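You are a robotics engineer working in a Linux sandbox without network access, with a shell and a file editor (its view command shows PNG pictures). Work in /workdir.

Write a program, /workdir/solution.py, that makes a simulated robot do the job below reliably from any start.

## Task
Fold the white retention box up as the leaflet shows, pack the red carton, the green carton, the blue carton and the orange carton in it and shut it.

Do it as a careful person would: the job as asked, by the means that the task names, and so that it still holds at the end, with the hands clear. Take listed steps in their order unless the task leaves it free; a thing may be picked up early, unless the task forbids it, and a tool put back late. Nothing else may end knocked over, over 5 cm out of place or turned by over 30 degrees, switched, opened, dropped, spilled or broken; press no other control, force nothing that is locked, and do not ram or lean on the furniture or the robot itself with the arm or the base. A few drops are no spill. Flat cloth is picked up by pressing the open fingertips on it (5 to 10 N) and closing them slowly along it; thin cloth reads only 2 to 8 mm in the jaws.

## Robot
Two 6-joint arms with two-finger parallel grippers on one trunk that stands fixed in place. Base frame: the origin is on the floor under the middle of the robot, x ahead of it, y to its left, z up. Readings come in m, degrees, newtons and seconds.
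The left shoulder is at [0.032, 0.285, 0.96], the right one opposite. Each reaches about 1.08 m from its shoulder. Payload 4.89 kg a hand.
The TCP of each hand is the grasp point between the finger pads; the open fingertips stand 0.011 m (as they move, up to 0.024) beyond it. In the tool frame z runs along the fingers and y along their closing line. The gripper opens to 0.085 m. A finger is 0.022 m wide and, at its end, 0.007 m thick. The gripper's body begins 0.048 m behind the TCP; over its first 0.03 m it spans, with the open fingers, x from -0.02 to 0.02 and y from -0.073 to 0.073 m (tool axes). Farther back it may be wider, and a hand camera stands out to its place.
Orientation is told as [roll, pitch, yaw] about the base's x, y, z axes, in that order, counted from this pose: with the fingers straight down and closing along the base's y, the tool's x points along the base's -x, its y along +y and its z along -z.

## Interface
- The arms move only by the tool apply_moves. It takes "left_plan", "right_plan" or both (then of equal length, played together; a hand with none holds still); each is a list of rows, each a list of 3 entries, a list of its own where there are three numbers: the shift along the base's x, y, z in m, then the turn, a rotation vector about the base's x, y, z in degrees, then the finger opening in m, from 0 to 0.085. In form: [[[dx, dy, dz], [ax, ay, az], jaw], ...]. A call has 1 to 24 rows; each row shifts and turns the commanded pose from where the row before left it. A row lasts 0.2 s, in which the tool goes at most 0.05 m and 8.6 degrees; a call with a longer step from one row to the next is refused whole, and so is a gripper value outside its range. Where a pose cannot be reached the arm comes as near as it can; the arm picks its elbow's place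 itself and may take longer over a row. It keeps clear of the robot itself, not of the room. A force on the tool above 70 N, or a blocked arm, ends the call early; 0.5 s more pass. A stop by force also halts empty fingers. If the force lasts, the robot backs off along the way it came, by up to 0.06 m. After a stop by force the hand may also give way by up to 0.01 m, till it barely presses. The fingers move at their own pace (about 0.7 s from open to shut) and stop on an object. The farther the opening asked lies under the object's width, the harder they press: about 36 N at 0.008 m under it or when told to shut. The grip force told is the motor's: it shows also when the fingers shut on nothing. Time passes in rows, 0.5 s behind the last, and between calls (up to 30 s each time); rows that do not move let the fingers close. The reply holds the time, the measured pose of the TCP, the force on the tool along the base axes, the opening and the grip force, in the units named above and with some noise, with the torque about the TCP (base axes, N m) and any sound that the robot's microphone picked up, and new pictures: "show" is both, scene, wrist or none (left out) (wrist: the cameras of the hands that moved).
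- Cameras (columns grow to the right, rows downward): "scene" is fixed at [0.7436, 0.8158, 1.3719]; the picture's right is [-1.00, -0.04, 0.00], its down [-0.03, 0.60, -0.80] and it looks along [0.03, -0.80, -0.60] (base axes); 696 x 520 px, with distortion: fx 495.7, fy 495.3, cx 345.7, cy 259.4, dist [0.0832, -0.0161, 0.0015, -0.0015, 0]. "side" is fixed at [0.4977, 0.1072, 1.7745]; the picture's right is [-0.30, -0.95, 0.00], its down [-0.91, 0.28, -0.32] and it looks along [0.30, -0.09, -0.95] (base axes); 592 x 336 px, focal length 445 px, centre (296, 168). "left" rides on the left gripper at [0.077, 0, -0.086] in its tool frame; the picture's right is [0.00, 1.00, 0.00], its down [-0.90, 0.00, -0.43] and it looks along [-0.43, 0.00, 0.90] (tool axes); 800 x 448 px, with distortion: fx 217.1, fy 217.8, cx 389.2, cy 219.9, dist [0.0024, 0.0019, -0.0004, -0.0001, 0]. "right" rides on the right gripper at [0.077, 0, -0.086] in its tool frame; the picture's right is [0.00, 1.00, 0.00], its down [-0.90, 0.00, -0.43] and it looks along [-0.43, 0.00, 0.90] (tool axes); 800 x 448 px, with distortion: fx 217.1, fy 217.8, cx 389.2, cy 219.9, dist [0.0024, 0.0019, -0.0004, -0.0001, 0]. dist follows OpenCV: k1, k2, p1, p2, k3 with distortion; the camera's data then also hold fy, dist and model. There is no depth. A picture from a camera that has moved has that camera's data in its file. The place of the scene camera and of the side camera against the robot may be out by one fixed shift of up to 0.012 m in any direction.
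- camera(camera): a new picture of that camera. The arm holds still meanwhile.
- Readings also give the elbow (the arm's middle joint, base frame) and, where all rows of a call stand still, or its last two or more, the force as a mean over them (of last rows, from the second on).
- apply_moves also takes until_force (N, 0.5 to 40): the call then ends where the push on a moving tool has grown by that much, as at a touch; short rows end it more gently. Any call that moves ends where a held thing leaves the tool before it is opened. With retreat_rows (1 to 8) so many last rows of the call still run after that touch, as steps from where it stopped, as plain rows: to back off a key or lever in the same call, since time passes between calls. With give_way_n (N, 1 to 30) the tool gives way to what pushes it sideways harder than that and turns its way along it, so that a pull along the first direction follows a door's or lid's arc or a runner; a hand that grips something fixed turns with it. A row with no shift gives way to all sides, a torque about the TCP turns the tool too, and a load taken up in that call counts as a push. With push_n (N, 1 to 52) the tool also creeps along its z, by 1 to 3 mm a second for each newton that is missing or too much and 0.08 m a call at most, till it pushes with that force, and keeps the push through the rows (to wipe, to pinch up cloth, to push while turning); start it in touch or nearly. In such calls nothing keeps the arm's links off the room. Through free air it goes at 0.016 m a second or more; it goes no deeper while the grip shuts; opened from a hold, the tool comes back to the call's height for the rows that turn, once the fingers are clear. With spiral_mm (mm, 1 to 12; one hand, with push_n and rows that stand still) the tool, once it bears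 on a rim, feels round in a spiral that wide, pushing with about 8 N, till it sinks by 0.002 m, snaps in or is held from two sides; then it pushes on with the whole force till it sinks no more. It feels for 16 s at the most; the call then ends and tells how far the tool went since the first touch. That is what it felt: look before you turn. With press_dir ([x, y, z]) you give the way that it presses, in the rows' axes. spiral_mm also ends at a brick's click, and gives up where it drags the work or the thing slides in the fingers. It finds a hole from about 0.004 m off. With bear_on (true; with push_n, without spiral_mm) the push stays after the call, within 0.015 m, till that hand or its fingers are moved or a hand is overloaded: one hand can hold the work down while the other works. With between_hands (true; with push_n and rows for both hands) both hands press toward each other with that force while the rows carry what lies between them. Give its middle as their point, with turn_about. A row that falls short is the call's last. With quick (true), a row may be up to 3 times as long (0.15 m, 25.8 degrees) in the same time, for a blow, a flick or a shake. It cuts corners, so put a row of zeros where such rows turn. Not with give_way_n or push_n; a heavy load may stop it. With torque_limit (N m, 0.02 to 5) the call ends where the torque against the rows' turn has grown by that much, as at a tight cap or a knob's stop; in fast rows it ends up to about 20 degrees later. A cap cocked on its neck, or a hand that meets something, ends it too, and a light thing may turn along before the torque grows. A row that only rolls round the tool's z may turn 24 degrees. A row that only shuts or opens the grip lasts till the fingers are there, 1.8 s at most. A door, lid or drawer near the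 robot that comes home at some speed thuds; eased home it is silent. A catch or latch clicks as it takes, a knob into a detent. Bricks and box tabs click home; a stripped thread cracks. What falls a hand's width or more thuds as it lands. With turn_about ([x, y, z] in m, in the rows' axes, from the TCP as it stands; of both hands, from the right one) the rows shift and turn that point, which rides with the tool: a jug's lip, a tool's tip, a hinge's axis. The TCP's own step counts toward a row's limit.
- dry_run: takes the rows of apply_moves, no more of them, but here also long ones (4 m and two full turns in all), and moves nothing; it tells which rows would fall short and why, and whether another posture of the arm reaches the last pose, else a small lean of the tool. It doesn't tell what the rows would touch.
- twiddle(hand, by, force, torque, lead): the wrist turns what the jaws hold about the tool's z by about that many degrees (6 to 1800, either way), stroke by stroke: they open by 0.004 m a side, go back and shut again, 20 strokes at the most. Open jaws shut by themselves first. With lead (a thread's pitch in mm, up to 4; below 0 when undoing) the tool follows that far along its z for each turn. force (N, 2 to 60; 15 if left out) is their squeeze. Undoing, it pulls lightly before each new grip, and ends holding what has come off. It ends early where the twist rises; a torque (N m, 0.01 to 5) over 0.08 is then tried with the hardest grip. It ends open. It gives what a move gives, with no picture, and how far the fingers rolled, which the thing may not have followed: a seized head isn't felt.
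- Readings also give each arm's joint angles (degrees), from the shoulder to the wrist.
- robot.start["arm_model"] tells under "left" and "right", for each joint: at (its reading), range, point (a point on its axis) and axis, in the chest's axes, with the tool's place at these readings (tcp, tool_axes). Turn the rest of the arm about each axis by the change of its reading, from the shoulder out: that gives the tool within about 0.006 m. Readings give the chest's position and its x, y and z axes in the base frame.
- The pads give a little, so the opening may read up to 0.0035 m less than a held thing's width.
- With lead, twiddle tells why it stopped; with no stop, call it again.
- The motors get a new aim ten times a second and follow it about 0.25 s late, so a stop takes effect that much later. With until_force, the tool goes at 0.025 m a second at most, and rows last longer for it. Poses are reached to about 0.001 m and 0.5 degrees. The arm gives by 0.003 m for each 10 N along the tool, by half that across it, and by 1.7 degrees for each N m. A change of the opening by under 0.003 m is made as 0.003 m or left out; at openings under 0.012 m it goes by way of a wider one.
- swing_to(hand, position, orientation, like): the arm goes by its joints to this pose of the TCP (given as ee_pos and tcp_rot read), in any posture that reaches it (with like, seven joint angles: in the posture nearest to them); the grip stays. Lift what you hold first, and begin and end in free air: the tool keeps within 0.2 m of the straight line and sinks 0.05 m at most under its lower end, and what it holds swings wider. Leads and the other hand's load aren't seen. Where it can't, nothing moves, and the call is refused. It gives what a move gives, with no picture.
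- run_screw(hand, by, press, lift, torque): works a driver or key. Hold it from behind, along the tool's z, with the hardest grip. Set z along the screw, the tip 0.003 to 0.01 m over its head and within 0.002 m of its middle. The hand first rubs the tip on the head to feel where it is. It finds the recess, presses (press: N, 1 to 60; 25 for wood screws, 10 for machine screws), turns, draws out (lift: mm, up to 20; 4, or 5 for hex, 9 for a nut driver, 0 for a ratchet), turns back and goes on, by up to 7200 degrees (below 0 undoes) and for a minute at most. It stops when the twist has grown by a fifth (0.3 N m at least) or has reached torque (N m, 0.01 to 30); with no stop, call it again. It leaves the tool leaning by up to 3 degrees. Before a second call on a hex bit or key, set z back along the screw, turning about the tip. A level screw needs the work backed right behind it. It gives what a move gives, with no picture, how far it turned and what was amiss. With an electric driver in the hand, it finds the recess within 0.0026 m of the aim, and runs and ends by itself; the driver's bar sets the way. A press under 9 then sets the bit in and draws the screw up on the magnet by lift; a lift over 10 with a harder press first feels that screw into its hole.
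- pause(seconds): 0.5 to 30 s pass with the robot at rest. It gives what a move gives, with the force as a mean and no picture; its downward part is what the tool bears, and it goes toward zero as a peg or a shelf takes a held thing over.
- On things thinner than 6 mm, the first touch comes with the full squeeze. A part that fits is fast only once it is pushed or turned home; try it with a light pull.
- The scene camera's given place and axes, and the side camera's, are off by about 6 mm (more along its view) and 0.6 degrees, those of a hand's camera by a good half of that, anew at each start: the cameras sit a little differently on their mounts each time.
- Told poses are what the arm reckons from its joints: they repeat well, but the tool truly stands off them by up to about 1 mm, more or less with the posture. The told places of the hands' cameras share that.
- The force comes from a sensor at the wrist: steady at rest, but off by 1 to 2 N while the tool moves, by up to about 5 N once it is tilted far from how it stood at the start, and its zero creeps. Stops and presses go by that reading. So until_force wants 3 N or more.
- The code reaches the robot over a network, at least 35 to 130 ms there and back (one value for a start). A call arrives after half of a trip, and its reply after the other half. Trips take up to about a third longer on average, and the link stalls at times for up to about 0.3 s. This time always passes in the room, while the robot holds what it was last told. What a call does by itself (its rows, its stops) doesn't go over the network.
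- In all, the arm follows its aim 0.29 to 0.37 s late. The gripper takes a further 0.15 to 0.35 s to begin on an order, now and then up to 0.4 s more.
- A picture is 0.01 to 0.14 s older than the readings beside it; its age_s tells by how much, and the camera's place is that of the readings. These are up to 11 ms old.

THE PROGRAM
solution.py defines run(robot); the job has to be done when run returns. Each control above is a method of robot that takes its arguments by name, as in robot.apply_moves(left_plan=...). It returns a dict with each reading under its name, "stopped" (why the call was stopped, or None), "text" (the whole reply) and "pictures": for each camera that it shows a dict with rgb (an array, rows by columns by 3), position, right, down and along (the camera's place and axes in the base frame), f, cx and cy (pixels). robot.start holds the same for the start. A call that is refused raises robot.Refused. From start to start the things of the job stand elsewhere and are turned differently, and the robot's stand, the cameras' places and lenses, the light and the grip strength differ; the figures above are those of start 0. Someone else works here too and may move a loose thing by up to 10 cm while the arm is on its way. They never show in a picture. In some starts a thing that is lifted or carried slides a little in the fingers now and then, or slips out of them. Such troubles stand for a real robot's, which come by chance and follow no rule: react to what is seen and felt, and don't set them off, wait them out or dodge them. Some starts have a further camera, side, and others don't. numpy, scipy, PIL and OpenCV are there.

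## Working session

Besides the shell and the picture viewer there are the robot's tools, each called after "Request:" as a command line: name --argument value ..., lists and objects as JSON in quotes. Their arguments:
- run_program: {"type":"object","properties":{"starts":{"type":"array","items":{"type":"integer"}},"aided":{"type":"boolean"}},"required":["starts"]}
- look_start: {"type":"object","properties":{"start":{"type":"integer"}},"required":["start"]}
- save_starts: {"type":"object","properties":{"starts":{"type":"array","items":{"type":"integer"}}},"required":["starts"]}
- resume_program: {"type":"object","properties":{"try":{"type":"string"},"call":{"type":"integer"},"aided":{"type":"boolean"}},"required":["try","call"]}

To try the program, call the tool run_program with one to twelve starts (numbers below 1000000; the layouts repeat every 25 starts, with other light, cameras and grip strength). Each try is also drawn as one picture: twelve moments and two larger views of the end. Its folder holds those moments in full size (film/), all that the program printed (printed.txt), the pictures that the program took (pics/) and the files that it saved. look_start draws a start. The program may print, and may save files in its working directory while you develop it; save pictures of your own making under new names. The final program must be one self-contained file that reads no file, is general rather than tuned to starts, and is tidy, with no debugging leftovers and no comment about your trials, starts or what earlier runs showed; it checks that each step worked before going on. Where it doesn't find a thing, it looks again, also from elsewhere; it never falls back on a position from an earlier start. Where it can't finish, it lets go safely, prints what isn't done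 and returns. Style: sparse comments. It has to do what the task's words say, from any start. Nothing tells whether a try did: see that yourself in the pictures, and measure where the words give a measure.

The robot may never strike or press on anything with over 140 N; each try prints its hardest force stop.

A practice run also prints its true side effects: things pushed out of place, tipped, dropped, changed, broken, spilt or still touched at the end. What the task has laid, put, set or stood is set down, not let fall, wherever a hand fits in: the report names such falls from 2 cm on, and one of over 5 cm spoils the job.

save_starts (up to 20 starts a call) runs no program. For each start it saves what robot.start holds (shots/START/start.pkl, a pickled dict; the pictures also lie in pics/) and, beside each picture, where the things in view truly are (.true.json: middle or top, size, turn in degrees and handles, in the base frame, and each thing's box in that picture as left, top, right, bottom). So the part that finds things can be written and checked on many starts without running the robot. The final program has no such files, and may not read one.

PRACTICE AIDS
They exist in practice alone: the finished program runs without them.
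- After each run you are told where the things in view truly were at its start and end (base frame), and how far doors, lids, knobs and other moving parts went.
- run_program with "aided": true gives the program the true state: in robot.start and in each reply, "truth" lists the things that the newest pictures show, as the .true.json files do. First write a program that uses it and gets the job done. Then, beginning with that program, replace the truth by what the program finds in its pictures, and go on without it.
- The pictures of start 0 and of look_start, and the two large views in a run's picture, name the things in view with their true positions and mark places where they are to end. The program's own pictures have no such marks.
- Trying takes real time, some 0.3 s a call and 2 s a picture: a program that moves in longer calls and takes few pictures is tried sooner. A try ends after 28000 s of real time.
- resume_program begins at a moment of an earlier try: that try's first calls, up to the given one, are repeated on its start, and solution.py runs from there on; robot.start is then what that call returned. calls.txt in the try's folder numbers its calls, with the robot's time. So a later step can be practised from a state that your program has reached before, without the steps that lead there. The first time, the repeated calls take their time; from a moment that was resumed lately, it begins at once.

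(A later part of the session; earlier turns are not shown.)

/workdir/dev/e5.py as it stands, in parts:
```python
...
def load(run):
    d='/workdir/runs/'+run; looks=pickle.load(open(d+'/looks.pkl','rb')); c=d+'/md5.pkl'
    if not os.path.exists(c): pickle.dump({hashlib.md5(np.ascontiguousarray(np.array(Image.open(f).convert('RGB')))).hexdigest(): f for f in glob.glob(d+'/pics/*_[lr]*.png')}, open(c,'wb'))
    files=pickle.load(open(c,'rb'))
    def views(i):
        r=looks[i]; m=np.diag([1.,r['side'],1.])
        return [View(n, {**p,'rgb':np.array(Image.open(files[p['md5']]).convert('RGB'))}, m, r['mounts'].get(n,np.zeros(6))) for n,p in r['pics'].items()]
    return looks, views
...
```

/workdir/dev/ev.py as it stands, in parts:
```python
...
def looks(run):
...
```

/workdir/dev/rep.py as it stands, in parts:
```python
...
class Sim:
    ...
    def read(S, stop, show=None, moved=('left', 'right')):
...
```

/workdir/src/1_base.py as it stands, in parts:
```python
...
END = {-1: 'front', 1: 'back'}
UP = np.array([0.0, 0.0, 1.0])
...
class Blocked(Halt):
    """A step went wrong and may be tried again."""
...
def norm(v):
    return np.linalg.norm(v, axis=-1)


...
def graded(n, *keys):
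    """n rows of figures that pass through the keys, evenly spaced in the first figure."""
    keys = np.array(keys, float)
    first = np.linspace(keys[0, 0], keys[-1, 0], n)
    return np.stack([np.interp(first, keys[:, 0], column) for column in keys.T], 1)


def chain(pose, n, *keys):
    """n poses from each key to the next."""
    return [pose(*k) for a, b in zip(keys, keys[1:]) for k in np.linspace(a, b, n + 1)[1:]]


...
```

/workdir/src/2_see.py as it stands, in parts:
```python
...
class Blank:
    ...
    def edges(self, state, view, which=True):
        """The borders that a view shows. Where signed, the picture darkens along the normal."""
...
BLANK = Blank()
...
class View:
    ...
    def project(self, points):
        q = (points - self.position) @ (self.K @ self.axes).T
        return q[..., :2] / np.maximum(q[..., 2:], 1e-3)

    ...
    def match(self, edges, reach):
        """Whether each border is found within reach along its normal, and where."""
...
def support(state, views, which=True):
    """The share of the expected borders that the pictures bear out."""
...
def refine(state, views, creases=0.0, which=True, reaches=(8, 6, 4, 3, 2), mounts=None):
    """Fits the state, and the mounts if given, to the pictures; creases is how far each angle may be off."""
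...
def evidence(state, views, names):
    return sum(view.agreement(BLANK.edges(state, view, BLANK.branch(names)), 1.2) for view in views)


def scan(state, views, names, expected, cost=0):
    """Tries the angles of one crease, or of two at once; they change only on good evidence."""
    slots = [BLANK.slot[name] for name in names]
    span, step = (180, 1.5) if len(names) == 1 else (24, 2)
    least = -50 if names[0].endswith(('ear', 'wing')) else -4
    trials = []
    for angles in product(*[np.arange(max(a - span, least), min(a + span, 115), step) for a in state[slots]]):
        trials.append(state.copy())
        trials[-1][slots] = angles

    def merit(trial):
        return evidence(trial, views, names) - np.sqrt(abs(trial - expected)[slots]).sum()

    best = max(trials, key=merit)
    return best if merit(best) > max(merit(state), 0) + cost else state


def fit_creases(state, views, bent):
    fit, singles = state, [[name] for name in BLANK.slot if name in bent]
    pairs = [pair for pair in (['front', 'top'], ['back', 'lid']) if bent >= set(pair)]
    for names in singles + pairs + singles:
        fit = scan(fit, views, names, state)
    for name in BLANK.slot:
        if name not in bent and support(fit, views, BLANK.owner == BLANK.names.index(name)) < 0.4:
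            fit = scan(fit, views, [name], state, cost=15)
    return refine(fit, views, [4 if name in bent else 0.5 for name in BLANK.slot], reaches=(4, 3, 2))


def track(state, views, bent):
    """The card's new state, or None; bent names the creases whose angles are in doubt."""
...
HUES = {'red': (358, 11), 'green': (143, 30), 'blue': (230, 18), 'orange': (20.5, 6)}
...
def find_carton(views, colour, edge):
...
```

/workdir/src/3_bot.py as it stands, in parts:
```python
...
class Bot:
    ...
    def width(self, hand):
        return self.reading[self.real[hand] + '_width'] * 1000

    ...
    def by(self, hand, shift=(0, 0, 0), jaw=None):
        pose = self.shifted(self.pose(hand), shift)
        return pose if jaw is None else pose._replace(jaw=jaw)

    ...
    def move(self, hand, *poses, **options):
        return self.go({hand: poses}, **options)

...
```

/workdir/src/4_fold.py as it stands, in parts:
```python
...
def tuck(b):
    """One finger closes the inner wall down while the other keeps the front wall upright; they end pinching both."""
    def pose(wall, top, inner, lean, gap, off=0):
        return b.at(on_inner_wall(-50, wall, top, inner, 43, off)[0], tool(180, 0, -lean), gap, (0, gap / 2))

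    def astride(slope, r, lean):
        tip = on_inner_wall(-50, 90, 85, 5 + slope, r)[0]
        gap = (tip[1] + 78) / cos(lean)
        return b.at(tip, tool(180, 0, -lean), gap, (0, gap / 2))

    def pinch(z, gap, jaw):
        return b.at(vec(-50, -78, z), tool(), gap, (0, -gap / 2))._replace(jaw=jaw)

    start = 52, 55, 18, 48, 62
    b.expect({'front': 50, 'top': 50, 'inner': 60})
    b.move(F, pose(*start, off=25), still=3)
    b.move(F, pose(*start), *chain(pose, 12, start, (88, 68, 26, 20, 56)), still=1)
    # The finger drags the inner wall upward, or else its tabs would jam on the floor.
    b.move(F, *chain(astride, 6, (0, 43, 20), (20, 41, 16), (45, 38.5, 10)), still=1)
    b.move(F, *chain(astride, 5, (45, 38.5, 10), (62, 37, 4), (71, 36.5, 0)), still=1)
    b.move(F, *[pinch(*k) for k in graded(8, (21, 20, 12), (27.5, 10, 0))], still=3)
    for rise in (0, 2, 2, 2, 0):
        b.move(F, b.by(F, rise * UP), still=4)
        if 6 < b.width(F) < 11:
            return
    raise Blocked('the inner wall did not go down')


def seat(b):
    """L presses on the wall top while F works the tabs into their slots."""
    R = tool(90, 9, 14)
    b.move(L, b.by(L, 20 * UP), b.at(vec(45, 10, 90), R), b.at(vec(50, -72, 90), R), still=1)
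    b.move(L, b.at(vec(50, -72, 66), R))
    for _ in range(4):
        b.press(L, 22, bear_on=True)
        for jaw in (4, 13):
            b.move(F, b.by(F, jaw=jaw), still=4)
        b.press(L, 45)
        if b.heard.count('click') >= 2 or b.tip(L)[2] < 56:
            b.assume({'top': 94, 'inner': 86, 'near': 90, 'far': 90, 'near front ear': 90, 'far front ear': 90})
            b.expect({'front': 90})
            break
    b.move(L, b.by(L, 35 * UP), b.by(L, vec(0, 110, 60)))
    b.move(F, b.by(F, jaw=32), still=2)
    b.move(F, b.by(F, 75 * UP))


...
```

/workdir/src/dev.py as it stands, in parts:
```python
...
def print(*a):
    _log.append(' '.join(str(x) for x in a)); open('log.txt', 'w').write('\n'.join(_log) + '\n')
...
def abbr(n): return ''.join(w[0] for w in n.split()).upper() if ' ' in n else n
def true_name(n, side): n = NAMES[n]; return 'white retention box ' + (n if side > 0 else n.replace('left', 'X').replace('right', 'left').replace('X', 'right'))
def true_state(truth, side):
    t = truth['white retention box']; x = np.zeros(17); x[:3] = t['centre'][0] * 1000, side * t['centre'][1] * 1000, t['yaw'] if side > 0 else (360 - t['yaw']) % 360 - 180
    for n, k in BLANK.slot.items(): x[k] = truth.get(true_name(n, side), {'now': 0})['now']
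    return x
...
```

```bash
cd /workdir; cat dev/e3.py; cat dev/e5.py; ls dev
```

```text
from ev import *
for run in sys.argv[1:]:
    R = looks(run); mine = None; print('==', run); last = None
    for r in R:
        if r['tag'] in ('survey', 'search', 'spot', 'calibrate', 'slide_flat') or not r['mounts'][L].any(): continue
        V = views(r, (L, F)); x = r['state'].copy()
        if mine is not None:
            for n, k in BLANK.slot.items():
                if x[k] != round(x[k]): x[k] = mine[k]
        t = time.process_time(); y = track(x, V, r['bent']); tr = true_state(r['truth'], r['side'])
        if y is None: print(r['i'], r['tag'], 'FAILED'); continue
        mine = y; s = '%d %s %.2f %.0fs %s' % (r['i'], r['tag'], support(y, V), time.process_time() - t, (y - tr)[:3])
        bad = abs(y - tr)[:3].max() > 2
        for n, k in BLANK.slot.items():
            known = true_name(n, r['side']) in r['fresh']
            if n in r['bent'] or known and abs(tr[k] - y[k]) > 3: s += ' %s=%.0f' % (abbr(n), y[k]) + ('(%.0f)' % tr[k] if known else ''); bad = True
        if bad: print(s)
"""e5 RUN_start first last colour: redo find_carton on saved looks, and draw the patches"""
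import sys, pickle, glob, hashlib, os
src=''.join(open(f).read() for f in sorted(glob.glob('/workdir/src/[1-5]_*.py'))); exec(src)
from PIL import Image
def load(run):
    d='/workdir/runs/'+run; looks=pickle.load(open(d+'/looks.pkl','rb')); c=d+'/md5.pkl'
    if not os.path.exists(c): pickle.dump({hashlib.md5(np.ascontiguousarray(np.array(Image.open(f).convert('RGB')))).hexdigest(): f for f in glob.glob(d+'/pics/*_[lr]*.png')}, open(c,'wb'))
    files=pickle.load(open(c,'rb'))
    def views(i):
        r=looks[i]; m=np.diag([1.,r['side'],1.])
        return [View(n, {**p,'rgb':np.array(Image.open(files[p['md5']]).convert('RGB'))}, m, r['mounts'].get(n,np.zeros(6))) for n,p in r['pics'].items()]
    return looks, views
if __name__=='__main__':
    looks, views = load(sys.argv[1]); ims=[]
    for i in map(int, sys.argv[3:]):
        for v in views(i):
            im=v.rgb.clip(0,255).astype('u1').copy()
            for px in patches(v, sys.argv[2]): im[px[:,1],px[:,0]]=(255,0,255)
            ims.append(im)
    while len(ims)%2: ims.append(ims[0]*0)
    Image.fromarray(np.vstack([np.hstack(ims[k:k+2]) for k in range(0,len(ims),2)])).save('/workdir/tmp/a.png')
aid.py
camlib.py
carry.py
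core.py
data.py
e1.py
e2.py
e3.py
e4.py
e5.py
e6.py
e7.py
ev.py
find.py
fitgeo.py
fl.py
fold.py
g1.py
g10.py
g2.py
g3.py
g4.py
g5.py
g6.py
g7.py
g8.py
g9.py
kin.py
lay.py
lib1.py
log.txt
looks.pkl
m1.py
m2.py
m3.py
main.py
o1.py
o2.py
old
r1.py
r2.py
rep.py
see.py
snaps.pkl
t2.py
t3.py
t4.py
t5.py
tk.py
v1.py
```

```bash
cd /workdir; cat > dev/e8.py <<'E'
"""e8 RUN...: unexplained moves of cartons and of the box between looks"""
import sys, glob, pickle, numpy as np
for run in sys.argv[1:]:
    for d in sorted(glob.glob('/workdir/runs/%s_*' % run)):
        R = pickle.load(open(d + '/looks.pkl', 'rb')); last = {}; out = []
        for i, r in enumerate(R):
            for n in ['red carton', 'green carton', 'blue carton', 'orange carton', 'white retention box']:
                if n in r['fresh']:
                    p = np.array(r['truth'][n]['centre']) * 1000
                    if n in last and np.linalg.norm(p - last[n][0]) > 12 and p[2] < 752: out.append('%s L%d-%d(%s) %s' % (n.split()[0], last[n][1], i, r['tag'], (p - last[n][0])[:2].round().astype(int).tolist()))
                    last[n] = p, i
        print(d.split('/')[-1], '; '.join(out))
E
python dev/e8.py 057 059 | cut -c1-330; for d in runs/057_* runs/059_*; do echo -n "${d: -3} "; grep '\. tuck' $d/log.txt | sed -n '3,5p' | sed 's/.*tip//; s/  */ /g; s/\[ /[/g; s/ \]/]/g' | tr '\n' '|'; echo; done
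```

```text
057_start101 orange L2-3(spot) [-42, -48]; white L4-5(attempt) [-77, -16]; green L35-36(spot) [-78, 13]; white L43-44(attempt) [47, -1]
057_start102 red L2-3(spot) [13, 115]; white L4-5(attempt) [-107, 9]; white L6-7(attempt) [-23, 0]; white L12-13(attempt) [19, 1]; white L14-15(attempt) [-20, -2]; green L40-41(spot) [-79, 182]; white L48-49(attempt) [52, 1]
057_start104 orange L2-3(spot) [-20, -85]; white L4-5(attempt) [-92, -20]; white L6-7(attempt) [-13, 10]; white L12-13(attempt) [14, 2]; white L14-15(attempt) [-15, -2]; red L37-38(spot) [-135, 161]; green L41-42(spot) [-18, 92]; white L49-50(attempt) [47, 0]
057_start106 red L3-4(spot) [92, 32]; red L5-6(spot) [69, 102]; blue L7-8(spot) [196, -171]; white L9-10(attempt) [-176, -11]; white L15-16(attempt) [19, 1]; white L17-18(attempt) [-16, -2]; white L47-48(attempt) [54, 0]
057_start108 blue L2-3(spot) [18, -140]; red L4-5(spot) [-19, 156]; white L6-7(attempt) [-105, 38]; white L8-9(attempt) [-32, 21]; white L10-11(attempt) [-13, 11]; white L16-17(attempt) [21, -1]; white L18-19(attempt) [-23, -1]; red L39-40(spot) [-61, -69]; green L43-44(spot) [-62, 165]; white L51-52(attempt) [45, -3]
057_start109 green L2-3(spot) [-152, 84]; blue L4-5(spot) [121, -90]; white L6-7(attempt) [-118, -50]; white L8-9(attempt) [-14, -7]; white L14-15(attempt) [21, 1]; white L16-17(attempt) [-19, -2]; orange L48-49(pack) [36, 452]
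057_start111 red L2-3(spot) [157, 127]; white L4-5(attempt) [-145, 84]; white L6-7(attempt) [-11, -7]; white L21-22(attempt) [-13, 4]; white L43-44(attempt) [47, -2]
057_start113 blue L5-6(spot) [-8, -95]; orange L7-8(spot) [-53, -223]; white L9-10(attempt) [-175, 26]; white L11-12(attempt) [-13, -7]; white L17-18(attempt) [21, 1]; white L19-20(attempt) [-18, -1]; green L42-43(spot) [-138, 150]; white L50-51(attempt) [47, 0]
057_start115 blue L3-4(spot) [40, -104]; orange L5-6(spot) [-17, -50]; orange L7-8(spot) [14, -152]; white L9-10(attempt) [-84, -102]; white L11-12(attempt) [-30, -14]; white L17-18(attempt) [12, 1]; white L20-21(attempt) [-12, -2]; white L49-50(attempt) [45, 1]
057_start117 red L3-4(spot) [30, 155]; white L5-6(attempt) [-132, 15]; white L11-12(attempt) [20, 1]; white L13-14(attempt) [-23, -3]; green L38-39(spot) [-128, 82]; orange L44-45(spot) [-106, -8]; white L48-49(attempt) [46, 0]
059_start125 green L4-5(spot) [-91, 145]; white L6-7(attempt) [-129, 4]; white L12-13(attempt) [21, -1]; white L14-15(attempt) [-28, 4]; red L41-42(pack) [-30, -2]; blue L47-48(spot) [5, -93]; white L53-54(attempt) [44, 0]
059_start130 white L3-4(attempt) [-203, 102]; white L9-10(attempt) [13, 1]; white L11-12(attempt) [-15, -1]; red L34-35(spot) [-118, 52]; white L44-45(attempt) [49, 0]
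059_start132 orange L3-4(spot) [-3, -42]; red L5-6(spot) [34, 118]; white L7-8(attempt) [-171, 2]; white L9-10(attempt) [-14, -5]; white L15-16(attempt) [14, 1]; white L24-25(attempt) [-13, -3]; green L40-41(spot) [-30, 42]; white L48-49(attempt) [47, 0]
059_start135 orange L2-3(spot) [16, -81]; red L4-5(spot) [43, 156]; green L6-7(spot) [-16, 290]; white L8-9(attempt) [-165, 120]; white L14-15(attempt) [19, 1]; white L16-17(attempt) [-19, -1]; white L47-48(attempt) [45, 1]
059_start137 green L3-4(spot) [-11, 92]; red L5-6(spot) [1, 102]; white L7-8(attempt) [-116, 41]; white L9-10(attempt) [-25, 7]; white L15-16(attempt) [14, -1]; white L22-23(attempt) [-18, -3]; white L44-45(attempt) [47, 0]
059_start139 orange L3-4(spot) [-48, -49]; blue L5-6(spot) [34, -319]; white L7-8(attempt) [-165, 63]; white L9-10(attempt) [-12, -3]; white L15-16(attempt) [22, 1]; white L17-18(attempt) [-19, -3]; white L48-49(attempt) [46, 1]
059_start141 blue L2-3(spot) [-5, -35]; orange L4-5(spot) [-136, -239]; red L6-7(spot) [-54, 259]; white L8-9(attempt) [-110, 18]; white L14-15(attempt) [22, 1]; white L16-17(attempt) [-20, -1]; white L45-46(attempt) [53, 1]
059_start143 blue L2-3(spot) [44, -91]; red L4-5(spot) [2, 91]; white L6-7(attempt) [-137, 52]; white L12-13(attempt) [21, -1]; white L14-15(attempt) [-26, 0]
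059_start144 orange L3-4(spot) [-81, -66]; green L5-6(spot) [-171, 118]; white L7-8(attempt) [-111, 68]; white L9-10(attempt) [-16, 6]; white L15-16(attempt) [20, -1]; white L17-18(attempt) [-21, 2]; white L48-49(attempt) [53, -1]
059_start145 green L2-3(spot) [21, 141]; red L4-5(spot) [-168, 231]; white L6-7(attempt) [-194, 44]; white L8-9(attempt) [-12, -8]; orange L41-42(spot) [-187, -99]; white L45-46(attempt) [46, 1]
059_start147 orange L2-3(spot) [-9, -106]; red L4-5(spot) [-44, 126]; white L6-7(attempt) [-132, 14]; white L8-9(attempt) [-10, -9]; white L14-15(attempt) [21, 1]; white L16-17(attempt) [-25, -1]; white L46-47(attempt) [45, 2]
059_start148 blue L2-3(spot) [-9, -143]; white L4-5(attempt) [-154, -8]; white L10-11(attempt) [15, 0]; white L12-13(attempt) [-20, 3]; red L35-36(spot) [-121, 265]; white L45-46(attempt) [45, -2]
101  [-50. -59.9 27.9] F [0.5 -1.1 5.5] w 35.6| [-50.1 -66.9 19.3] F [-1.2 -0. -3.9] w 22.7| [-49.4 -73.6 25.] F [2.8 0. -12.] w 9.4|
102  [-49.7 -59.3 26.5] F [0.8 3.2 1.3] w 35.9| [-49.8 -66.7 21.8] F [0.9 2.2 1.1] w 21.8| [-49.6 -73.4 24.7] F [2.8 2.9 -6.3] w 9.2|
104  [-49.9 -59.6 26.8] F [-0.5 -1.2 3.1] w 36.7| [-49.8 -67.4 21.7] F [1.2 -0.8 3.8] w 21.6| [-48.9 -70. 22.1] F [5.6 8.3 -8.3] w 19.9|
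106  [-50.4 -59.1 26.8] F [-1.3 0.8 3.3] w 36.7| [-49.6 -66.8 21.2] F [0.8 2.9 1.8] w 22.4| [-49.5 -72.7 23.8] F [6.8 7.1 -7.] w 9.2|
108  [-50. -59.1 27.4] F [0.4 -3.3 3.3] w 37.7| [-50. -66.8 20.9] F [1. -2.2 3.6] w 22.9| [-49.5 -72.3 23.1] F [3.9 -0.2 -7.9] w 14.3|
109  [-50. -59.5 26.1] F [-1. 1. 2.5] w 38.2| [-49.5 -66.6 22.1] F [2.4 1.2 1.4] w 23.8| [-49.4 -71.1 22.9] F [6.1 9.7 -10.8] w 20.2|
111  [-49.3 -59.6 26.6] F [2.6 2.4 1.3] w 37.1| [-49.5 -66.9 22.6] F [1.6 2.4 5.1] w 22.0| [-49.8 -73.3 24.3] F [2.2 -0.1 -2.1] w 9.4|
113  [-50.2 -60.4 27.2] F [-0.7 -2.6 5.2] w 38.0| [-49.9 -67.1 21.4] F [-1.2 -3.3 6.6] w 24.1| [-49.7 -73.1 23.7] F [2. -4.3 0.2] w 12.5|
115  [-50.3 -59.1 26.2] F [0.2 -0.7 3.5] w 36.8| [-50.3 -67.1 20.2] F [-1.4 -2.2 -0.4] w 22.4| [-50.3 -73.1 23.7] F [-0.4 -2.8 -11.8] w 9.2|
117  [-50.1 -58.9 26.] F [-2.3 1.5 2.7] w 36.4| [-49.6 -67. 22.6] F [-0.1 2.7 3.2] w 21.3| [-48.7 -74.5 25.7] F [5.5 -0.1 -1.1] w 9.2|
125  [-49.9 -59.3 27.] F [-0.3 0.4 3.4] w 36.7| [-50.2 -66.4 20.4] F [-0.5 3. 0.] w 22.9| [-49. -70.6 23.3] F [3.4 10.7 -7.1] w 19.9|
130  [-50.1 -58.9 27.] F [-1.7 1.2 2.9] w 36.7| [-50. -67.1 20.1] F [1. 6.1 -0.1] w 22.1| [-49.4 -73.8 23.9] F [4.8 2.7 -8.3] w 9.2|
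132  [-49.9 -59.6 27.8] F [0.2 -1.5 4.6] w 37.5| [-49.7 -66.8 21.2] F [0.3 -0.9 5.4] w 23.5| [-49.4 -71.2 22.3] F [4.9 5.3 -6.9] w 16.8|
135  [-49.8 -59.6 26.] F [0.6 2.8 3.] w 38.1| [-50.1 -66.3 21.3] F [1.4 3.4 1.4] w 22.4| [-49.5 -74.2 24.1] F [4.6 3.4 -8.7] w 9.5|
137  [-50.1 -59.9 27.3] F [0.6 -2.2 6.1] w 37.7| [-50.1 -67.2 21.4] F [1.7 -1.7 6.5] w 23.3| [-49.9 -74.4 23.9] F [0.9 -3.3 0.3] w 9.6|
139  [-49.9 -61.3 26.5] F [1.1 2.4 3.3] w 37.6| [-50. -67.8 22.4] F [-0.3 0.3 3.5] w 22.8| [-49.8 -74.1 24.6] F [0.9 -2.6 -3.] w 9.2|
141  [-50.2 -59.5 26.2] F [-1. -0.1 1.5] w 36.3| [-49.6 -67.1 22.3] F [0.1 0.5 3.1] w 22.5| [-49.1 -71. 22.8] F [5.1 7. -4.7] w 17.6|
143  [-49.7 -59.1 26.8] F [1.4 1.7 3.1] w 37.3| [-49.9 -66.7 21.7] F [0.7 1.5 3.6] w 22.8| [-49.6 -70.6 21.5] F [7.8 9.1 -10.9] w 20.0|
144  [-49.9 -59.8 26.6] F [0.6 0.9 3.6] w 36.5| [-49.7 -67.1 21.8] F [-0.5 0.1 3.5] w 22.9| [-48.7 -70.5 22.3] F [5.5 7.7 -11.2] w 19.7|
145  [-50.4 -59.7 26.3] F [-2.2 0.7 4.1] w 37.3| [-49.4 -66.3 21.] F [-2.2 2.3 2.6] w 22.8| [-49.3 -73.8 22.9] F [5.6 3.5 -7.6] w 9.7|
147  [-50. -59.4 26.] F [-1.9 0.7 1.9] w 37.3| [-49.9 -66.9 21.2] F [-2.5 0.9 0.4] w 22.8| [-49.6 -73.6 24.2] F [3.9 2. -11.6] w 9.2|
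148  [-49.8 -59.4 26.5] F [-0.6 1.5 2.7] w 36.5| [-50.3 -66.6 22.1] F [-0.3 1.9 4.] w 22.1| [-49.4 -72.1 23.1] F [3.8 6.8 -6.9] w 16.3|
```

```bash
cd /workdir; cat dev/ev.py; cat > dev/ov.py <<'E'
"""ov RUN_start LOOK [true]: overlay of the tracked state on a look"""
from e5 import *
looks, views = load(sys.argv[1]); ims = []
for i in map(int, sys.argv[2:]):
    r = looks[i]; V = views(i); s = track(r['state'].copy(), V, r['bent']); print(s.round(), support(s, V))
    for v in V:
        im = cv2.resize(v.rgb.clip(0, 255).astype('u1'), None, fx=2, fy=2, interpolation=cv2.INTER_CUBIC); e = BLANK.edges(s, v); ok = v.match(e, 1.5)[0]; U = v.project(e.points) * 2 + .5
        for u, k in zip(U, ok): cv2.circle(im, tuple(u.round().astype(int)), 1, (0, 200, 0) if k else (255, 0, 0), -1)
        c = np.clip(U.mean(0).astype(int), [350, 300], [1250, 596]); ims.append(im[c[1]-300:c[1]+300, c[0]-350:c[0]+350])
Image.fromarray(np.vstack([np.hstack(ims[k:k+2]) for k in range(0, len(ims), 2)])).save('/workdir/tmp/a.png')
E
cd dev; python ov.py 059_start143 45
```

```text
import glob, pickle, hashlib, time, os, sys
exec(''.join(open(f).read() for f in sorted(glob.glob('/workdir/src/[12]_*.py'))))
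_d = open('/workdir/src/dev.py').read(); exec(_d[_d.index('NAMES = '):_d.index('def caller')])
np.set_printoptions(precision=1, suppress=True, linewidth=200)
def looks(run):
    d = glob.glob('/workdir/runs/%s' % run)[0]; R = pickle.load(open(d + '/looks.pkl', 'rb'))
    if not os.path.exists(d + '/md5.pkl'):
        pickle.dump({hashlib.md5(np.ascontiguousarray(cv2.imread(f)[..., ::-1])).hexdigest(): f for f in glob.glob(d + '/pics/*.png')}, open(d + '/md5.pkl', 'wb'))
    idx = pickle.load(open(d + '/md5.pkl', 'rb'))
    for i, r in enumerate(R):
        r['i'] = i; r['run'] = run
        for p in r['pics'].values(): p['file'] = idx.get(p['md5'])
    return R
def views(r, names=None):
    return [View(n, {**p, 'rgb': cv2.imread(p['file'])[..., ::-1]}, np.diag([1., r['side'], 1]), r['mounts'].get(n, np.zeros(6))) for n, p in r['pics'].items() if names is None or n in names]
def draw(x, v, scale=1, crop=None, gamma=1):
    im = cv2.resize((255 * (v.rgb[..., ::-1].clip(0, 255) / 255) ** gamma).astype('u1'), None, fx=scale, fy=scale, interpolation=cv2.INTER_CUBIC)
    if x is not None:
        e = BLANK.edges(x, v); P = e.points
        if len(P):
            ok, _ = v.match(e, 1.5)
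            for u, o in zip(v.project(P), ok): cv2.circle(im, tuple(np.round((u + .5) * scale * 8 - 4).astype(int).tolist()), 9, (0, 255, 0) if o else (0, 0, 255), -1, cv2.LINE_AA, 3)
    if crop: im = im[int(crop[1] * scale):int(crop[3] * scale), int(crop[0] * scale):int(crop[2] * scale)]
    return im
def sheet(ims, cols):
    while len(ims) % cols: ims.append(ims[0] * 0)
    cv2.imwrite('/workdir/tmp/a.png', np.vstack([np.hstack(ims[i:i + cols]) for i in range(0, len(ims), cols)]))
[685. -24.  -0.  91.  94.  93. 100.  78.  88.  92.  94.  89.  88.  91.
  93.  89.  85.] 0.7585385226370135
```

View /workdir/tmp/a.png

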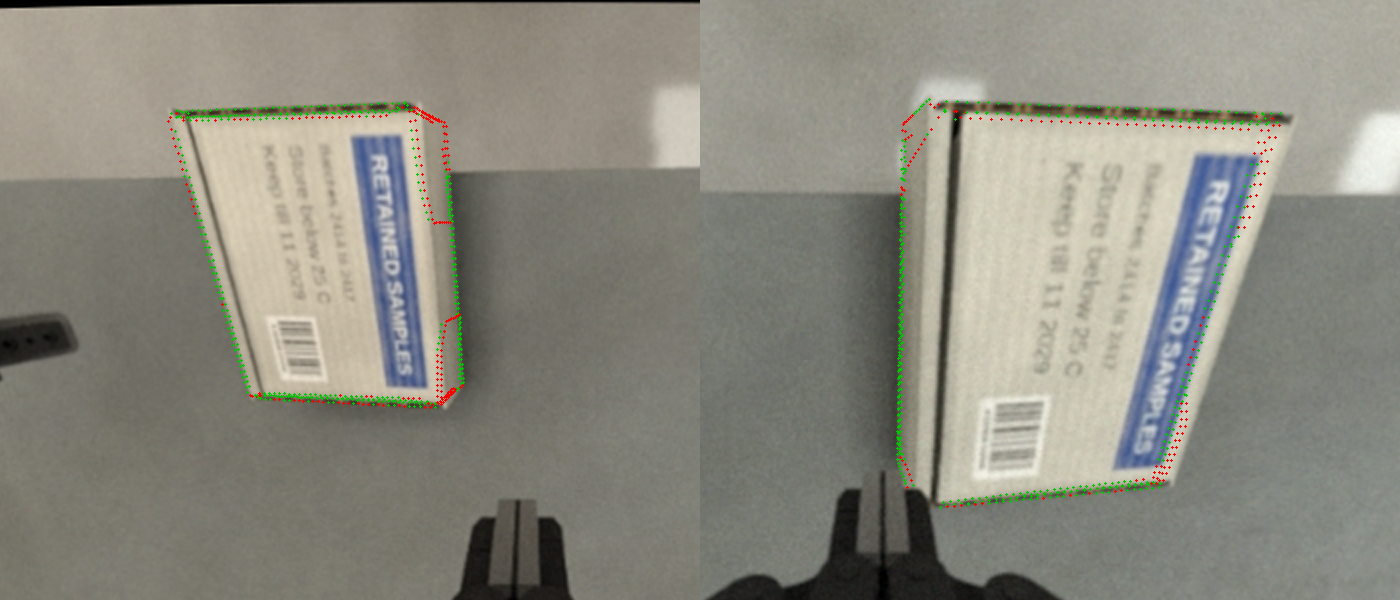

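```bash
cd /workdir; for s in 106 115; do sed -n '/== step 0/,/== step 1 /p' runs/057_start$s/log.txt | grep -v '^  \. ' | cut -c1-150 | sed 's/  */ /g' | head -22; done; for d in runs/053_*; do echo $d; grep -A60 '== step 14' $d/log.txt | grep '^L\|Stopped' | sed 's/ cpu [0-9]*//; s/  */ /g' | cut -c1-190; done
```

```text
== step 0 bring the blank to the table's edge call 0
 carton red (array([ 680.8, -266.6]), 49, 21, np.float64(6.2)) [ 4.8 -0.6]
 carton green (array([ 735.6, -392.5]), 2, 21, np.float64(0.7)) [-1.4 -2.5]
 carton blue None None
 carton orange (array([720. , 429.4]), 130, 21, np.float64(0.8)) [-3. 3.4]
 carton red (array([ 675.3, -266.8]), 36, 21, np.float64(0.8)) [-0.7 -0.8]
 carton green (array([ 737.7, -392.5]), 2, 21, np.float64(0.7)) [ 0.7 -2.5]
 carton blue (array([637.8, 228.4]), 94, 21, np.float64(0.6)) [-4.2 4.4]
 carton orange (array([719.2, 429.7]), 130, 21, np.float64(0.6)) [-3.8 3.7]
 grasp red right 0
 carton red (array([ 677.2, -267.2]), 36, 21, np.float64(1.0)) [ 1.2 -1.2]
 grasp red right 0
 grasp red right 0
 carton red (array([ 767.1, -299. ]), 36, 21, np.float64(4.2)) [-0.9 -1. ]
 grasp red right 0
 carton red (array([ 769.2, -298.9]), 29, 21, np.float64(0.8)) [ 1.2 -0.9]
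 grasp red right 0
 carton red (array([ 838.2, -401.8]), 28, 21, np.float64(0.8)) [ 1.2 -1.8]
 grasp blue left 0
 carton blue (array([646.2, 228.7]), 94, 21, np.float64(0.5)) [4.2 4.7]
 grasp blue left 0
 carton blue (array([842.5, 399.9]), 94, 21, np.float64(0.6)) [4.5 4.9]
== step 0 bring the blank to the table's edge call 0
 carton red (array([ 673.6, -381.7]), 71, 36, np.float64(3.2)) [3.6 6.3]
 carton green (array([ 923.5, -417.1]), 147, 21, np.float64(1.1)) [-3.5 -6.1]
 carton blue (array([706.5, 298.9]), 35, 21, np.float64(0.5)) [-4.5 0.9]
 carton orange (array([851.9, 281.6]), 44, 21, np.float64(0.6)) [ 6.9 11.6]
 carton red (array([ 671.8, -385.5]), 66, 21, np.float64(0.6)) [1.8 2.5]
 carton green (array([ 927.9, -420.4]), 147, 21, np.float64(1.8)) [ 0.9 -9.4]
 carton blue (array([707.4, 298.9]), 35, 21, np.float64(0.6)) [-3.6 0.9]
 carton orange (array([851.4, 277.7]), 44, 21, np.float64(0.6)) [6.4 7.7]
 grasp blue left 0
 carton blue (array([708. , 297.2]), 34, 21, np.float64(0.6)) [-3. -0.8]
 grasp blue left 0
 carton blue (array([747.8, 401.1]), 35, 21, np.float64(0.5)) [-3.2 -0.9]
 grasp orange left 0
 carton orange (array([841.4, 268.5]), 44, 21, np.float64(0.9)) [-3.6 -1.5]
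 grasp orange left 0
 grasp orange left 0
 carton orange (array([824.7, 319.8]), 31, 21, np.float64(0.6)) [-3.3 -0.2]
 grasp orange left 0
 carton orange (array([824.5, 319.8]), 32, 21, np.float64(0.8)) [-3.5 -0.2]
 grasp orange left 0
 carton orange (array([838.4, 471.7]), 32, 21, np.float64(0.9)) [-3.6 -0.3]
runs/053_start10
L49 attempt t=870 [ 626.4 -120.1 0.6] sup 0.46 err [-0.6 6.9 -0.4] inner=99(85) back=109 lid=70(29) flap=91(59) NW=89 FW=90(88)
L50 attempt t=898 [624.1 -21.3 0.4] sup 0.52 err [1.1 5.7 0.4] inner=100(85) lid=70(29) flap=92(59) far=92(90)
L51 attempt t=951 [624.9 -78.1 2.6] sup 0.64 err [ 1.9 1.9 -0.4] inner=99(85) back=93 lid=87(28) flap=78(59) NW=90 FW=91(88)
L52 attempt t=974 [681.1 -67.7 7.4] sup 0.75 err [2.1 2.3 0.4] inner=-4(85) lid=87(28) flap=78(59)
runs/053_start12
L47 attempt t=840 [ 636.1 -122.8 1.4] sup 0.47 err [1.1 6.2 0.4] inner=93(85) back=112 lid=67(28) flap=91(60) NW=90(86) FW=90(87)
L48 attempt t=870 [626.7 -18. 0.1] sup 0.55 err [2.7 8. 0.1] inner=103(85) lid=67(28) flap=91(60) far=92(90) FW=90(87)
L49 attempt t=922 [ 666.8 -112.4 -13.1] sup 0.65 err [1.8 0.6 0.9] front=96(90) inner=102(85) back=94 lid=86 flap=91(58) NW=89 NBE=84(88) FW=90
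L50 attempt t=946 [ 683.6 -114.6 -12.3] sup 0.68 err [ 2.6 0.4 -0.3] front=97(90) inner=94(85) lid=86(23) flap=91(58) FW=90(87)
runs/053_start16
Stopped: the box is not in sight. Not done: shut the lid; push the box away from the table's edge; end.
runs/053_start21
runs/053_start24
runs/053_start3
L51 attempt t=947 [631.2 -21.5 -0.3] sup 0.78 err [ 0.2 -1.5 -0.3] inner=94(85) back=91 lid=90(92) flap=106(88) NW=90(88) FW=90(88)
L52 attempt t=963 [680.9 -21.9 -0.6] sup 0.79 err [-0.1 -0.9 -0.6] inner=94(85) flap=106(88)
```

```bash
cd /workdir/dev; cat > e9.py <<'E'
from ev import *
S = BLANK.slot
for run, idx in [('053_start10', [49, 51]), ('053_start12', [47, 49]), ('053_start16', [-2,-1]), ('053_start3', [51]), ('059_start143', [45]), ('059_start130', [44]), ('059_start139', [48])]:
    R = looks(run)
    for i in idx:
        r = R[i]; V = views(r, (L, F)); tr = true_state(r['truth'], r['side']); x = tr.copy(); x[S['back']], x[S['lid']], x[S['flap']] = 88, 92, 88
        t = time.process_time(); best = []
        for a, l in product(range(30, 92, 4), range(0, 96, 4)):
            y = tr.copy(); y[S['back']], y[S['lid']], y[S['flap']] = a, l, 60; best.append((evidence(y, V, ['back']), a, l))
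        best.sort(reverse=True); op = [q for q in best if q[1] + q[2] < 165][0]
        print(run, i, 'true', tr[[S['back'], S['lid'], S['flap']]], 'sup true %.2f shut %.2f' % (support(tr, V), support(x, V)), 'ev true %.0f shut %.0f' % (evidence(tr, V, ['back']), evidence(x, V, ['back'])), 'best', np.round(best[0]), 'open', np.round(op), '%.1fs' % (time.process_time() - t),
              [c for c in HUES if find_carton(V, c, r['edge'])])
E
python e9.py
```

```text
053_start10 49 true [45.5 29.1 59. ] sup true 0.76 shut 0.40 ev true 208 shut 38 best [213.  46.  28.] open [213.  46.  28.] 0.7s ['red', 'green', 'blue', 'orange']
053_start10 51 true [36.5 28.1 59. ] sup true 0.81 shut 0.61 ev true 225 shut 143 best [181.  30.  36.] open [181.  30.  36.] 0.7s ['red', 'green', 'blue', 'orange']
053_start12 47 true [45.4 28.1 60.5] sup true 0.72 shut 0.36 ev true 251 shut 71 best [207.  42.  32.] open [207.  42.  32.] 0.7s ['red', 'green', 'blue', 'orange']
053_start12 49 true [29.4 22.8 58.1] sup true 0.80 shut 0.62 ev true 444 shut 91 best [351.  34.  16.] open [351.  34.  16.] 0.7s ['red', 'green', 'blue', 'orange']
053_start16 -2 true [45.4 28.4 60.5] sup true 0.68 shut 0.34 ev true 237 shut 61 best [237.  46.  28.] open [237.  46.  28.] 0.7s ['red', 'green', 'blue', 'orange']
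053_start16 -1 true [45.4 28.4 60.5] sup true 0.74 shut 0.42 ev true 147 shut 5 best [143.  46.  28.] open [143.  46.  28.] 0.7s ['red', 'green', 'blue', 'orange']
053_start3 51 true [87.5 91.8 87.8] sup true 0.77 shut 0.75 ev true 327 shut 338 best [329.  90.  92.] open [152.  90.  72.] 0.7s []
059_start143 45 true [87.6 91.9 87.8] sup true 0.73 shut 0.71 ev true 323 shut 331 best [307.  86.  92.] open [118.  86.  76.] 0.7s []
059_start130 44 true [87.6 92.2 87.5] sup true 0.60 shut 0.60 ev true 284 shut 287 best [263.  90.  88.] open [74. 90. 72.] 0.7s []
059_start139 48 true [87.6 92.  87.7] sup true 0.81 shut 0.78 ev true 328 shut 328 best [316.  86.  92.] open [137.  86.  76.] 0.7s []
```

```bash
cd /workdir; for d in runs/057_* runs/059_*; do n=$(grep -c '\. tuck' $d/log.txt); if [ $n -gt 6 ]; then echo "${d: -3} $(grep '^L.*fold_front' $d/log.txt | head -1 | sed 's/.*err//; s/  */ /g' | cut -c1-22) $(grep '\. tuck' $d/log.txt | sed -n '5,10p' | sed 's/.*tip \[ *[-0-9.]* *//; s/  */ /g; s/\[ /[/g; s/ \]/]/g; s/\] F//' | tr '\n' '|')"; else echo "${d: -3} ok $(grep '^L.*fold_front' $d/log.txt | head -1 | sed 's/.*err//; s/  */ /g' | cut -c1-22)"; fi; done; grep -n "tuck\|spy" src/x4.py src/x3.py; cat src/x3.py src/x4.py
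```

```text
101 ok  [-0.4 -0.1 -0. ] fron
102 ok  [ 0.2 -0.8 -0. ] fron
104 ok  [0.1 0.1 0.2] front=4
106 ok  [ 0.5 -0.5 0. ] front
108  [-0.4 0.1 -0.3] front -72.3 23.1 [3.9 -0.2 -7.9] w 14.3|-72.6 23.2 [3.6 -0.6 -7.6] w 13.5|-74. 23.5 [2.9 -2.3 -9.4] w 9.1|
109  [-0.9 0.3 -0.5] front -71.1 22.9 [6.1 9.7 -10.8] w 20.2|-71.5 23. [6.6 8.9 -10.8] w 20.2|-72. 24.8 [4.1 7.6 -10.3] w 19.1|-72.5 26.7 [4.1 5.6 -9.8] w 18.4|-72.8 29.2 [1.4 2.1 -7.2] w 17.6|-72.9 29.2 [1.1 2.2 -7.1] w 17.3|
111 ok  [-0.4 0.6 0.3] front=
113 ok  [ 1.6 1.3 -0.2] front
115 ok  [-0.6 -0.1 -0.3] fron
117 ok  [-0.2 -0.4 -0.3] fron
125  [-0.3 -1. -0.2] front -70.6 23.3 [3.4 10.7 -7.1] w 19.9|-70.9 23.4 [3.4 9.8 -7.] w 19.5|-71.3 25.2 [2.9 8.7 -7.5] w 18.9|-72. 26.8 [2.8 8.1 -7.] w 18.5|-72.4 28.8 [2.6 4.7 -6.4] w 17.6|-72.9 29.5 [0.9 3.2 -6.3] w 16.8|
130 ok  [ 1.2 -1.4 -0. ] fron
132 ok  [0.7 0.3 0.1] front=4
135 ok  [-0.6 -1.4 -0.5] fron
137 ok  [-0.5 0.5 0.5] front=
139 ok  [0.4 1.3 0. ] front=5
141  [ 0.7 -1. -0.7] front -71. 22.8 [5.1 7. -4.7] w 17.6|-71.4 22.9 [4.6 6.3 -4.] w 16.8|-74.5 24.6 [3.2 -0.2 -3.2] w 9.7|
143  [ 0.8 0.8 -0.3] front -70.6 21.5 [7.8 9.1 -10.9] w 20.0|-72. 22.3 [6. 5.6 -10.] w 17.9|-74.5 24.8 [4.5 -0.4 -8.1] w 11.5|-75.2 25.3 [3.2 -0.8 -11.3] w 9.2|
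144  [-0.1 0.3 0.3] front= -70.5 22.3 [5.5 7.7 -11.2] w 19.7|-71.8 22.9 [5.1 4.4 -8.6] w 17.7|-74.8 24.8 [4.7 -1.7 -7.8] w 9.3|
145 ok  [ 0.3 -0.9 0.1] front
147 ok  [ 0.4 -0.2 -0.4] fron
148 ok  [ 0.7 -0.7 -0.3] fron
src/x3.py:5:    if who in ('tuck', 'seat') and kw.get('still'): spy(b, who + ' w=%.1f' % b.width(F), N[:3], hand, cams=('scene', F))
N = ['front', 'top', 'inner', 'near', 'far', 'near front ear', 'far front ear']
_move = Bot.move
def move(b, hand, *poses, **kw):
    f = sys._getframe(1); who = (f.f_back if f.f_code.co_name == 'press' else f).f_code.co_name; r = _move(b, hand, *poses, **kw)
    if who in ('tuck', 'seat') and kw.get('still'): spy(b, who + ' w=%.1f' % b.width(F), N[:3], hand, cams=('scene', F))
    return r
Bot.move = move
def fold(b, act, least, margin=15):
    place(b, margin); attempt(b, act); raise Halt('end')
def fold(b, act, least, margin=15):
    place(b, margin); attempt(b, act); raise Halt('end')
_note2 = Bot.note
def note(b, o):
    if 'click' in o.get('text', '') and not o.get('heard'): print('   heard in text only', o['text'][:300])
    return _note2(b, o)
Bot.note = note
```

```bash
cd /workdir; python - <<'E'
import re
p='src/4_fold.py'; s=open(p).read()
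old=s[s.index("    b.move(F, *chain(astride, 5, (45"):s.index("    raise Blocked('the inner wall did not go down')")]
new='''    for _ in range(4):
        b.move(F, *chain(astride, 5, (45, 38.5, 10), (62, 37, 4), (71, 36.5, 0)), still=1)
        b.move(F, *[pinch(*k) for k in graded(8, (21, 20, 12), (27.5, 10, 0))], still=3)
        for rise in (0, 2, 2):
            b.move(F, b.by(F, rise * UP), still=4)
            if 6 < b.width(F) < 11:
                return
        b.move(F, astride(40, 38, 10), astride(40, 42, 10), step=6, still=4)
'''
s=s.replace(old,new); open(p,'w').write(s)
p='src/2_see.py'; s=open(p).read()
old=s[s.index("def scan("):s.index("    def merit(trial)")]
new='''def scan(state, views, names, expected, span=180, step=1.5, cost=0):
    """Tries the angles of one crease, or of two at once; they change only on good evidence."""
    slots = [BLANK.slot[name] for name in names]
    least = -50 if names[0].endswith(('ear', 'wing')) else -4
    ranges = [np.arange(max(a - span, least), min(a + span, 93 if name in END.values() else 115), step)
              for name, a in zip(names, state[slots])]
    trials = []
    for angles in product(*ranges):
        trials.append(state.copy())
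        trials[-1][slots] = angles

'''
s=s.replace(old,new)
old=s[s.index("def fit_creases("):s.index("    return refine(fit, views, [4")]
new='''def fit_creases(state, views, bent):
    singles = [([name], 180, 1.5) for name in BLANK.slot if name in bent]
    pairs = [(pair, *grid) for pair in (['front', 'top'], ['back', 'lid']) if bent >= set(pair)
             for grid in ((72, 4), (12, 2))]
    fit = state
    for names, span, step in singles + pairs + singles:
        fit = scan(fit, views, names, state, span, step)
    for name in BLANK.slot:
        if name not in {*bent, 'top', 'inner'} and support(fit, views, BLANK.owner == BLANK.names.index(name)) < 0.4:
            fit = scan(fit, views, [name], state, cost=15)
'''
s=s.replace(old,new); open(p,'w').write(s)
E
src/build dev resume=059_start125:5 stop=6 exp=x3
cat > dev/e10.py <<'E'
"""e10 RUNS: re-track the looks that have a pair of creases in doubt"""
from ev import *
for run in sys.argv[1:]:
  for d in sorted(glob.glob('/workdir/runs/%s*' % run)):
    for r in looks(os.path.basename(d)):
        if r['tag'] not in ('attempt', 'press_wings', 'fold_front') or not (r['bent'] >= {'back', 'lid'} or r['bent'] >= {'front', 'top'}) or 'scene' in r['pics']: continue
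        V = views(r, (L, F)); t = time.process_time(); y = track(r['state'].copy(), V, r['bent']); tr = true_state(r['truth'], r['side'])
        if y is None: print(r['run'], r['i'], r['tag'], 'FAILED'); continue
        bad = {n: k for n, k in BLANK.slot.items() if n in r['bent'] and true_name(n, r['side']) in r['fresh'] and abs(tr[k] - y[k]) > 4}
        print(r['run'], r['i'], r['tag'], '%.2f %.0fs' % (support(y, V), time.process_time() - t), (y - tr)[:3], *['%s=%.0f(%.0f)' % (abbr(n), y[k], tr[k]) for n, k in bad.items()], 'BAD' * (len(bad) > 0 or abs(y - tr)[:3].max() > 2.5), flush=True)
E
cd dev; (OMP_NUM_THREADS=1 python e10.py 053 059 > ../tmp/e10a.txt 2>&1 &) ; (OMP_NUM_THREADS=1 python e10.py 057 > ../tmp/e10b.txt 2>&1 &)
```

```text
/workdir/runs/059_start125 call 184
```

Request:
resume_program --try "059_start125" --call 184 --aided true

```text
start 125: the program ran to its end; ended at 454 s after 82 calls; force stops 0; side effects: none; picture: runs/060_start125/film.png
truly, at the start (base frame, m): white retention box middle [0.758, -0.028, 0.741], turned -41.0 degrees; red carton middle [0.907, 0.421, 0.75], turned 113.0 degrees; white retention box inside top [0.759, -0.027, 0.743], turned -41.0 degrees; green carton middle [0.845, 0.325, 0.75], turned -139.0 degrees; blue carton middle [0.665, -0.337, 0.75], turned 31.0 degrees; orange carton middle [0.868, -0.366, 0.75], turned 47.0 degrees; white retention box left lid wing middle [0.811, 0.197, 0.741], turned to 0.0 degrees (shut 90.0, open 0.0); white retention box inner wall middle [0.652, -0.151, 0.741], turned to -0.0 degrees (shut 90.0, open 0.0); white retention box right front ear middle [0.78, -0.183, 0.741], turned to -0.0 degrees (shut 90.0, open 0.0); white retention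 box left back ear middle [0.736, 0.126, 0.741], turned to 0.0 degrees (shut 90.0, open 0.0); white retention box wall top middle [0.671, -0.129, 0.741], turned to -0.0 degrees (shut 90.0, open 0.0); white retention box front wall middle [0.691, -0.106, 0.741], turned to -0.0 degrees (shut 90.0, open 0.0); white retention box left side middle [0.669, 0.049, 0.741], turned to -0.0 degrees (shut 90.0, open 0.0); white retention box right side middle [0.848, -0.106, 0.741], turned to -0.0 degrees (shut 90.0, open 0.0); white retention box lid middle [0.89, 0.124, 0.741], turned to 0.0 degrees (shut 90.0, open 0.0); white retention box lid flap middle [0.951, 0.195, 0.741], turned to 0.0 degrees (shut 90.0, open 0.0)
truly, at the end (base frame, m): white retention box middle [0.633, -0.023, 0.742], turned -1.0 degrees; red carton middle [0.907, 0.421, 0.75], turned 113.0 degrees; white retention box inside top [0.633, -0.021, 0.743], turned -1.0 degrees; green carton middle [0.754, 0.47, 0.75], turned -139.0 degrees; blue carton middle [0.665, -0.337, 0.75], turned 31.0 degrees; orange carton middle [0.868, -0.366, 0.75], turned 47.0 degrees; white retention box lid flap middle [0.641, 0.272, 0.742], turned to 0.1 degrees (shut 90.0, open 0.0); white retention box right lid wing middle [0.746, 0.179, 0.742], turned to 1.1 degrees (shut 90.0, open 0.0); white retention box lid middle [0.638, 0.178, 0.741], turned to 0.0 degrees (shut 90.0, open 0.0); white retention box wall top middle [0.631, -0.096, 0.794], turned to 95.0 degrees (shut 90.0, open 0.0); white retention box right front ear middle [0.694, -0.098, 0.768], turned to 89.6 degrees (shut 90.0, open 0.0); white retention box front wall middle [0.631, -0.1, 0.768], turned to 89.5 degrees (shut 90.0, open 0.0); white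 retention box inner wall middle [0.632, -0.093, 0.768], turned to 84.2 degrees (shut 90.0, open 0.0); white retention box left lid wing middle [0.531, 0.184, 0.742], turned to 0.0 degrees (shut 90.0, open 0.0); white retention box right back ear middle [0.697, 0.05, 0.768], turned to 86.8 degrees (shut 90.0, open 0.0); white retention box left front ear middle [0.57, -0.095, 0.767], turned to 89.6 degrees (shut 90.0, open 0.0)
truly, parts that move: white retention box left lid wing turns from 90 (shut) to 0 (open) degrees: 0 at the start, 0 to 0 on the way, 0 at the end; white retention box inner wall turns from 90 (shut) to 0 (open) degrees: -0 at the start, -0 to 109.5 on the way, 84.2 at the end; white retention box right front ear turns from 90 (shut) to 0 (open) degrees: -0 at the start, -64.4 to 140.9 on the way, 89.6 at the end; white retention box left back ear turns from 90 (shut) to 0 (open) degrees: 0 at the start, -68.6 to 151.7 on the way, 88.1 at the end; white retention box wall top turns from 90 (shut) to 0 (open) degrees: -0 at the start, -0 to 98.6 on the way, 95 at the end; white retention box front wall turns from 90 (shut) to 0 (open) degrees: -0 at the start, -0.1 to 90.5 on the way, 89.5 at the end; white retention box left side turns from 90 (shut) to 0 (open) degrees: -0 at the start, -0 to 157.9 on the way, 91.3 at the end; white retention box right side turns from 90 (shut) to 0 (open) degrees: -0 at the start, -0 to 156.7 on the way, 90 at the end
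```

```bash
cd /workdir; ./show 060_start125 5 | grep 'spy\|^L\|heard\|!!'; wc -l tmp/e10?.txt
```

```text
L0 hold t=354 [627.7 -22.2 -1.2] sup 0.89 err [-1.3 -1.2 -0.2] top=-3(0)
L1 fold_front t=369 [629.3 -22. -1.3] sup 0.85 err [-0.7 -1. -0.3] front=50(47) top=-3(1)
 spy tuck w=61.9 30 [630. -21. -1.] front=52 top=54 inner=19 tip [-50.2 -125.2 77.4] F [1.3 0.8 -1.8]
 spy tuck w=56.7 33 [631. -21. -1.] front=82 top=74 inner=23 tip [-50.1 -55.4 47.9] F [-0.2 -0.7 -0.9]
 spy tuck w=37.2 36 [631. -22. -1.] front=88 top=97 inner=34 tip [-49.6 -59.5 26.5] F [1.2 0.3 2.]
 spy tuck w=22.9 39 [631. -22. -1.] front=89 top=97 inner=59 tip [-49.8 -66.8 21.2] F [0.3 1.3 2.1]
 spy tuck w=19.5 42 [631. -23. -1.] front=89 top=92 inner=70 tip [-49.5 -70.2 22.9] F [6. 9.8 -4.2]
 spy tuck w=18.5 45 [631. -23. -1.] front=89 top=87 inner=77 tip [-49.6 -71.1 23.3] F [4.9 7.4 -2.6]
 spy tuck w=15.1 48 [631. -23. -1.] front=89 top=77 inner=93 tip [-50.1 -72.6 25.4] F [3. 1.6 -1.9]
 spy tuck w=10.7 51 [631. -23. -1.] front=90 top=69 inner=109 tip [-50.6 -73.6 26.7] F [-0.6 -2.2 -6.]
 spy seat w=9.2 54 [633. -24. -2.] front=90 top=71 inner=110 tip [47.2 -69.8 72.9] F [0.3 6. -0.6]
 heard click, click
 spy seat w=9.7 58 [632. -23. -2.] front=90 top=80 inner=100 tip [51.1 -73.1 56.5] F [-3.4 1.9 18.3]
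 spy seat w=9.7 61 [632. -23. -2.] front=90 top=81 inner=100 tip [-49.8 -74. 28.3] F [2.4 -0.8 -2.4]
 spy seat w=12.8 64 [632. -23. -2.] front=90 top=95 inner=84 tip [-50.1 -73.4 30.3] F [-0.7 0.1 -1.]
 spy seat w=12.8 67 [633. -23. -2.] front=90 top=95 inner=84 tip [51.2 -73.9 53.9] F [-9.9 3. 43.9]
 spy seat w=31.9 71 [633. -23. -1.] front=90 top=95 inner=84 tip [-50.5 -73.8 32.] F [-0.2 0.6 -1.2]
L2 attempt t=446 [632.7 -24.1 -1.7] sup 0.80 err [-0.3 -1.1 -0.7] front=91(90)
   5 tmp/e10a.txt
   5 tmp/e10b.txt
  10 total
```

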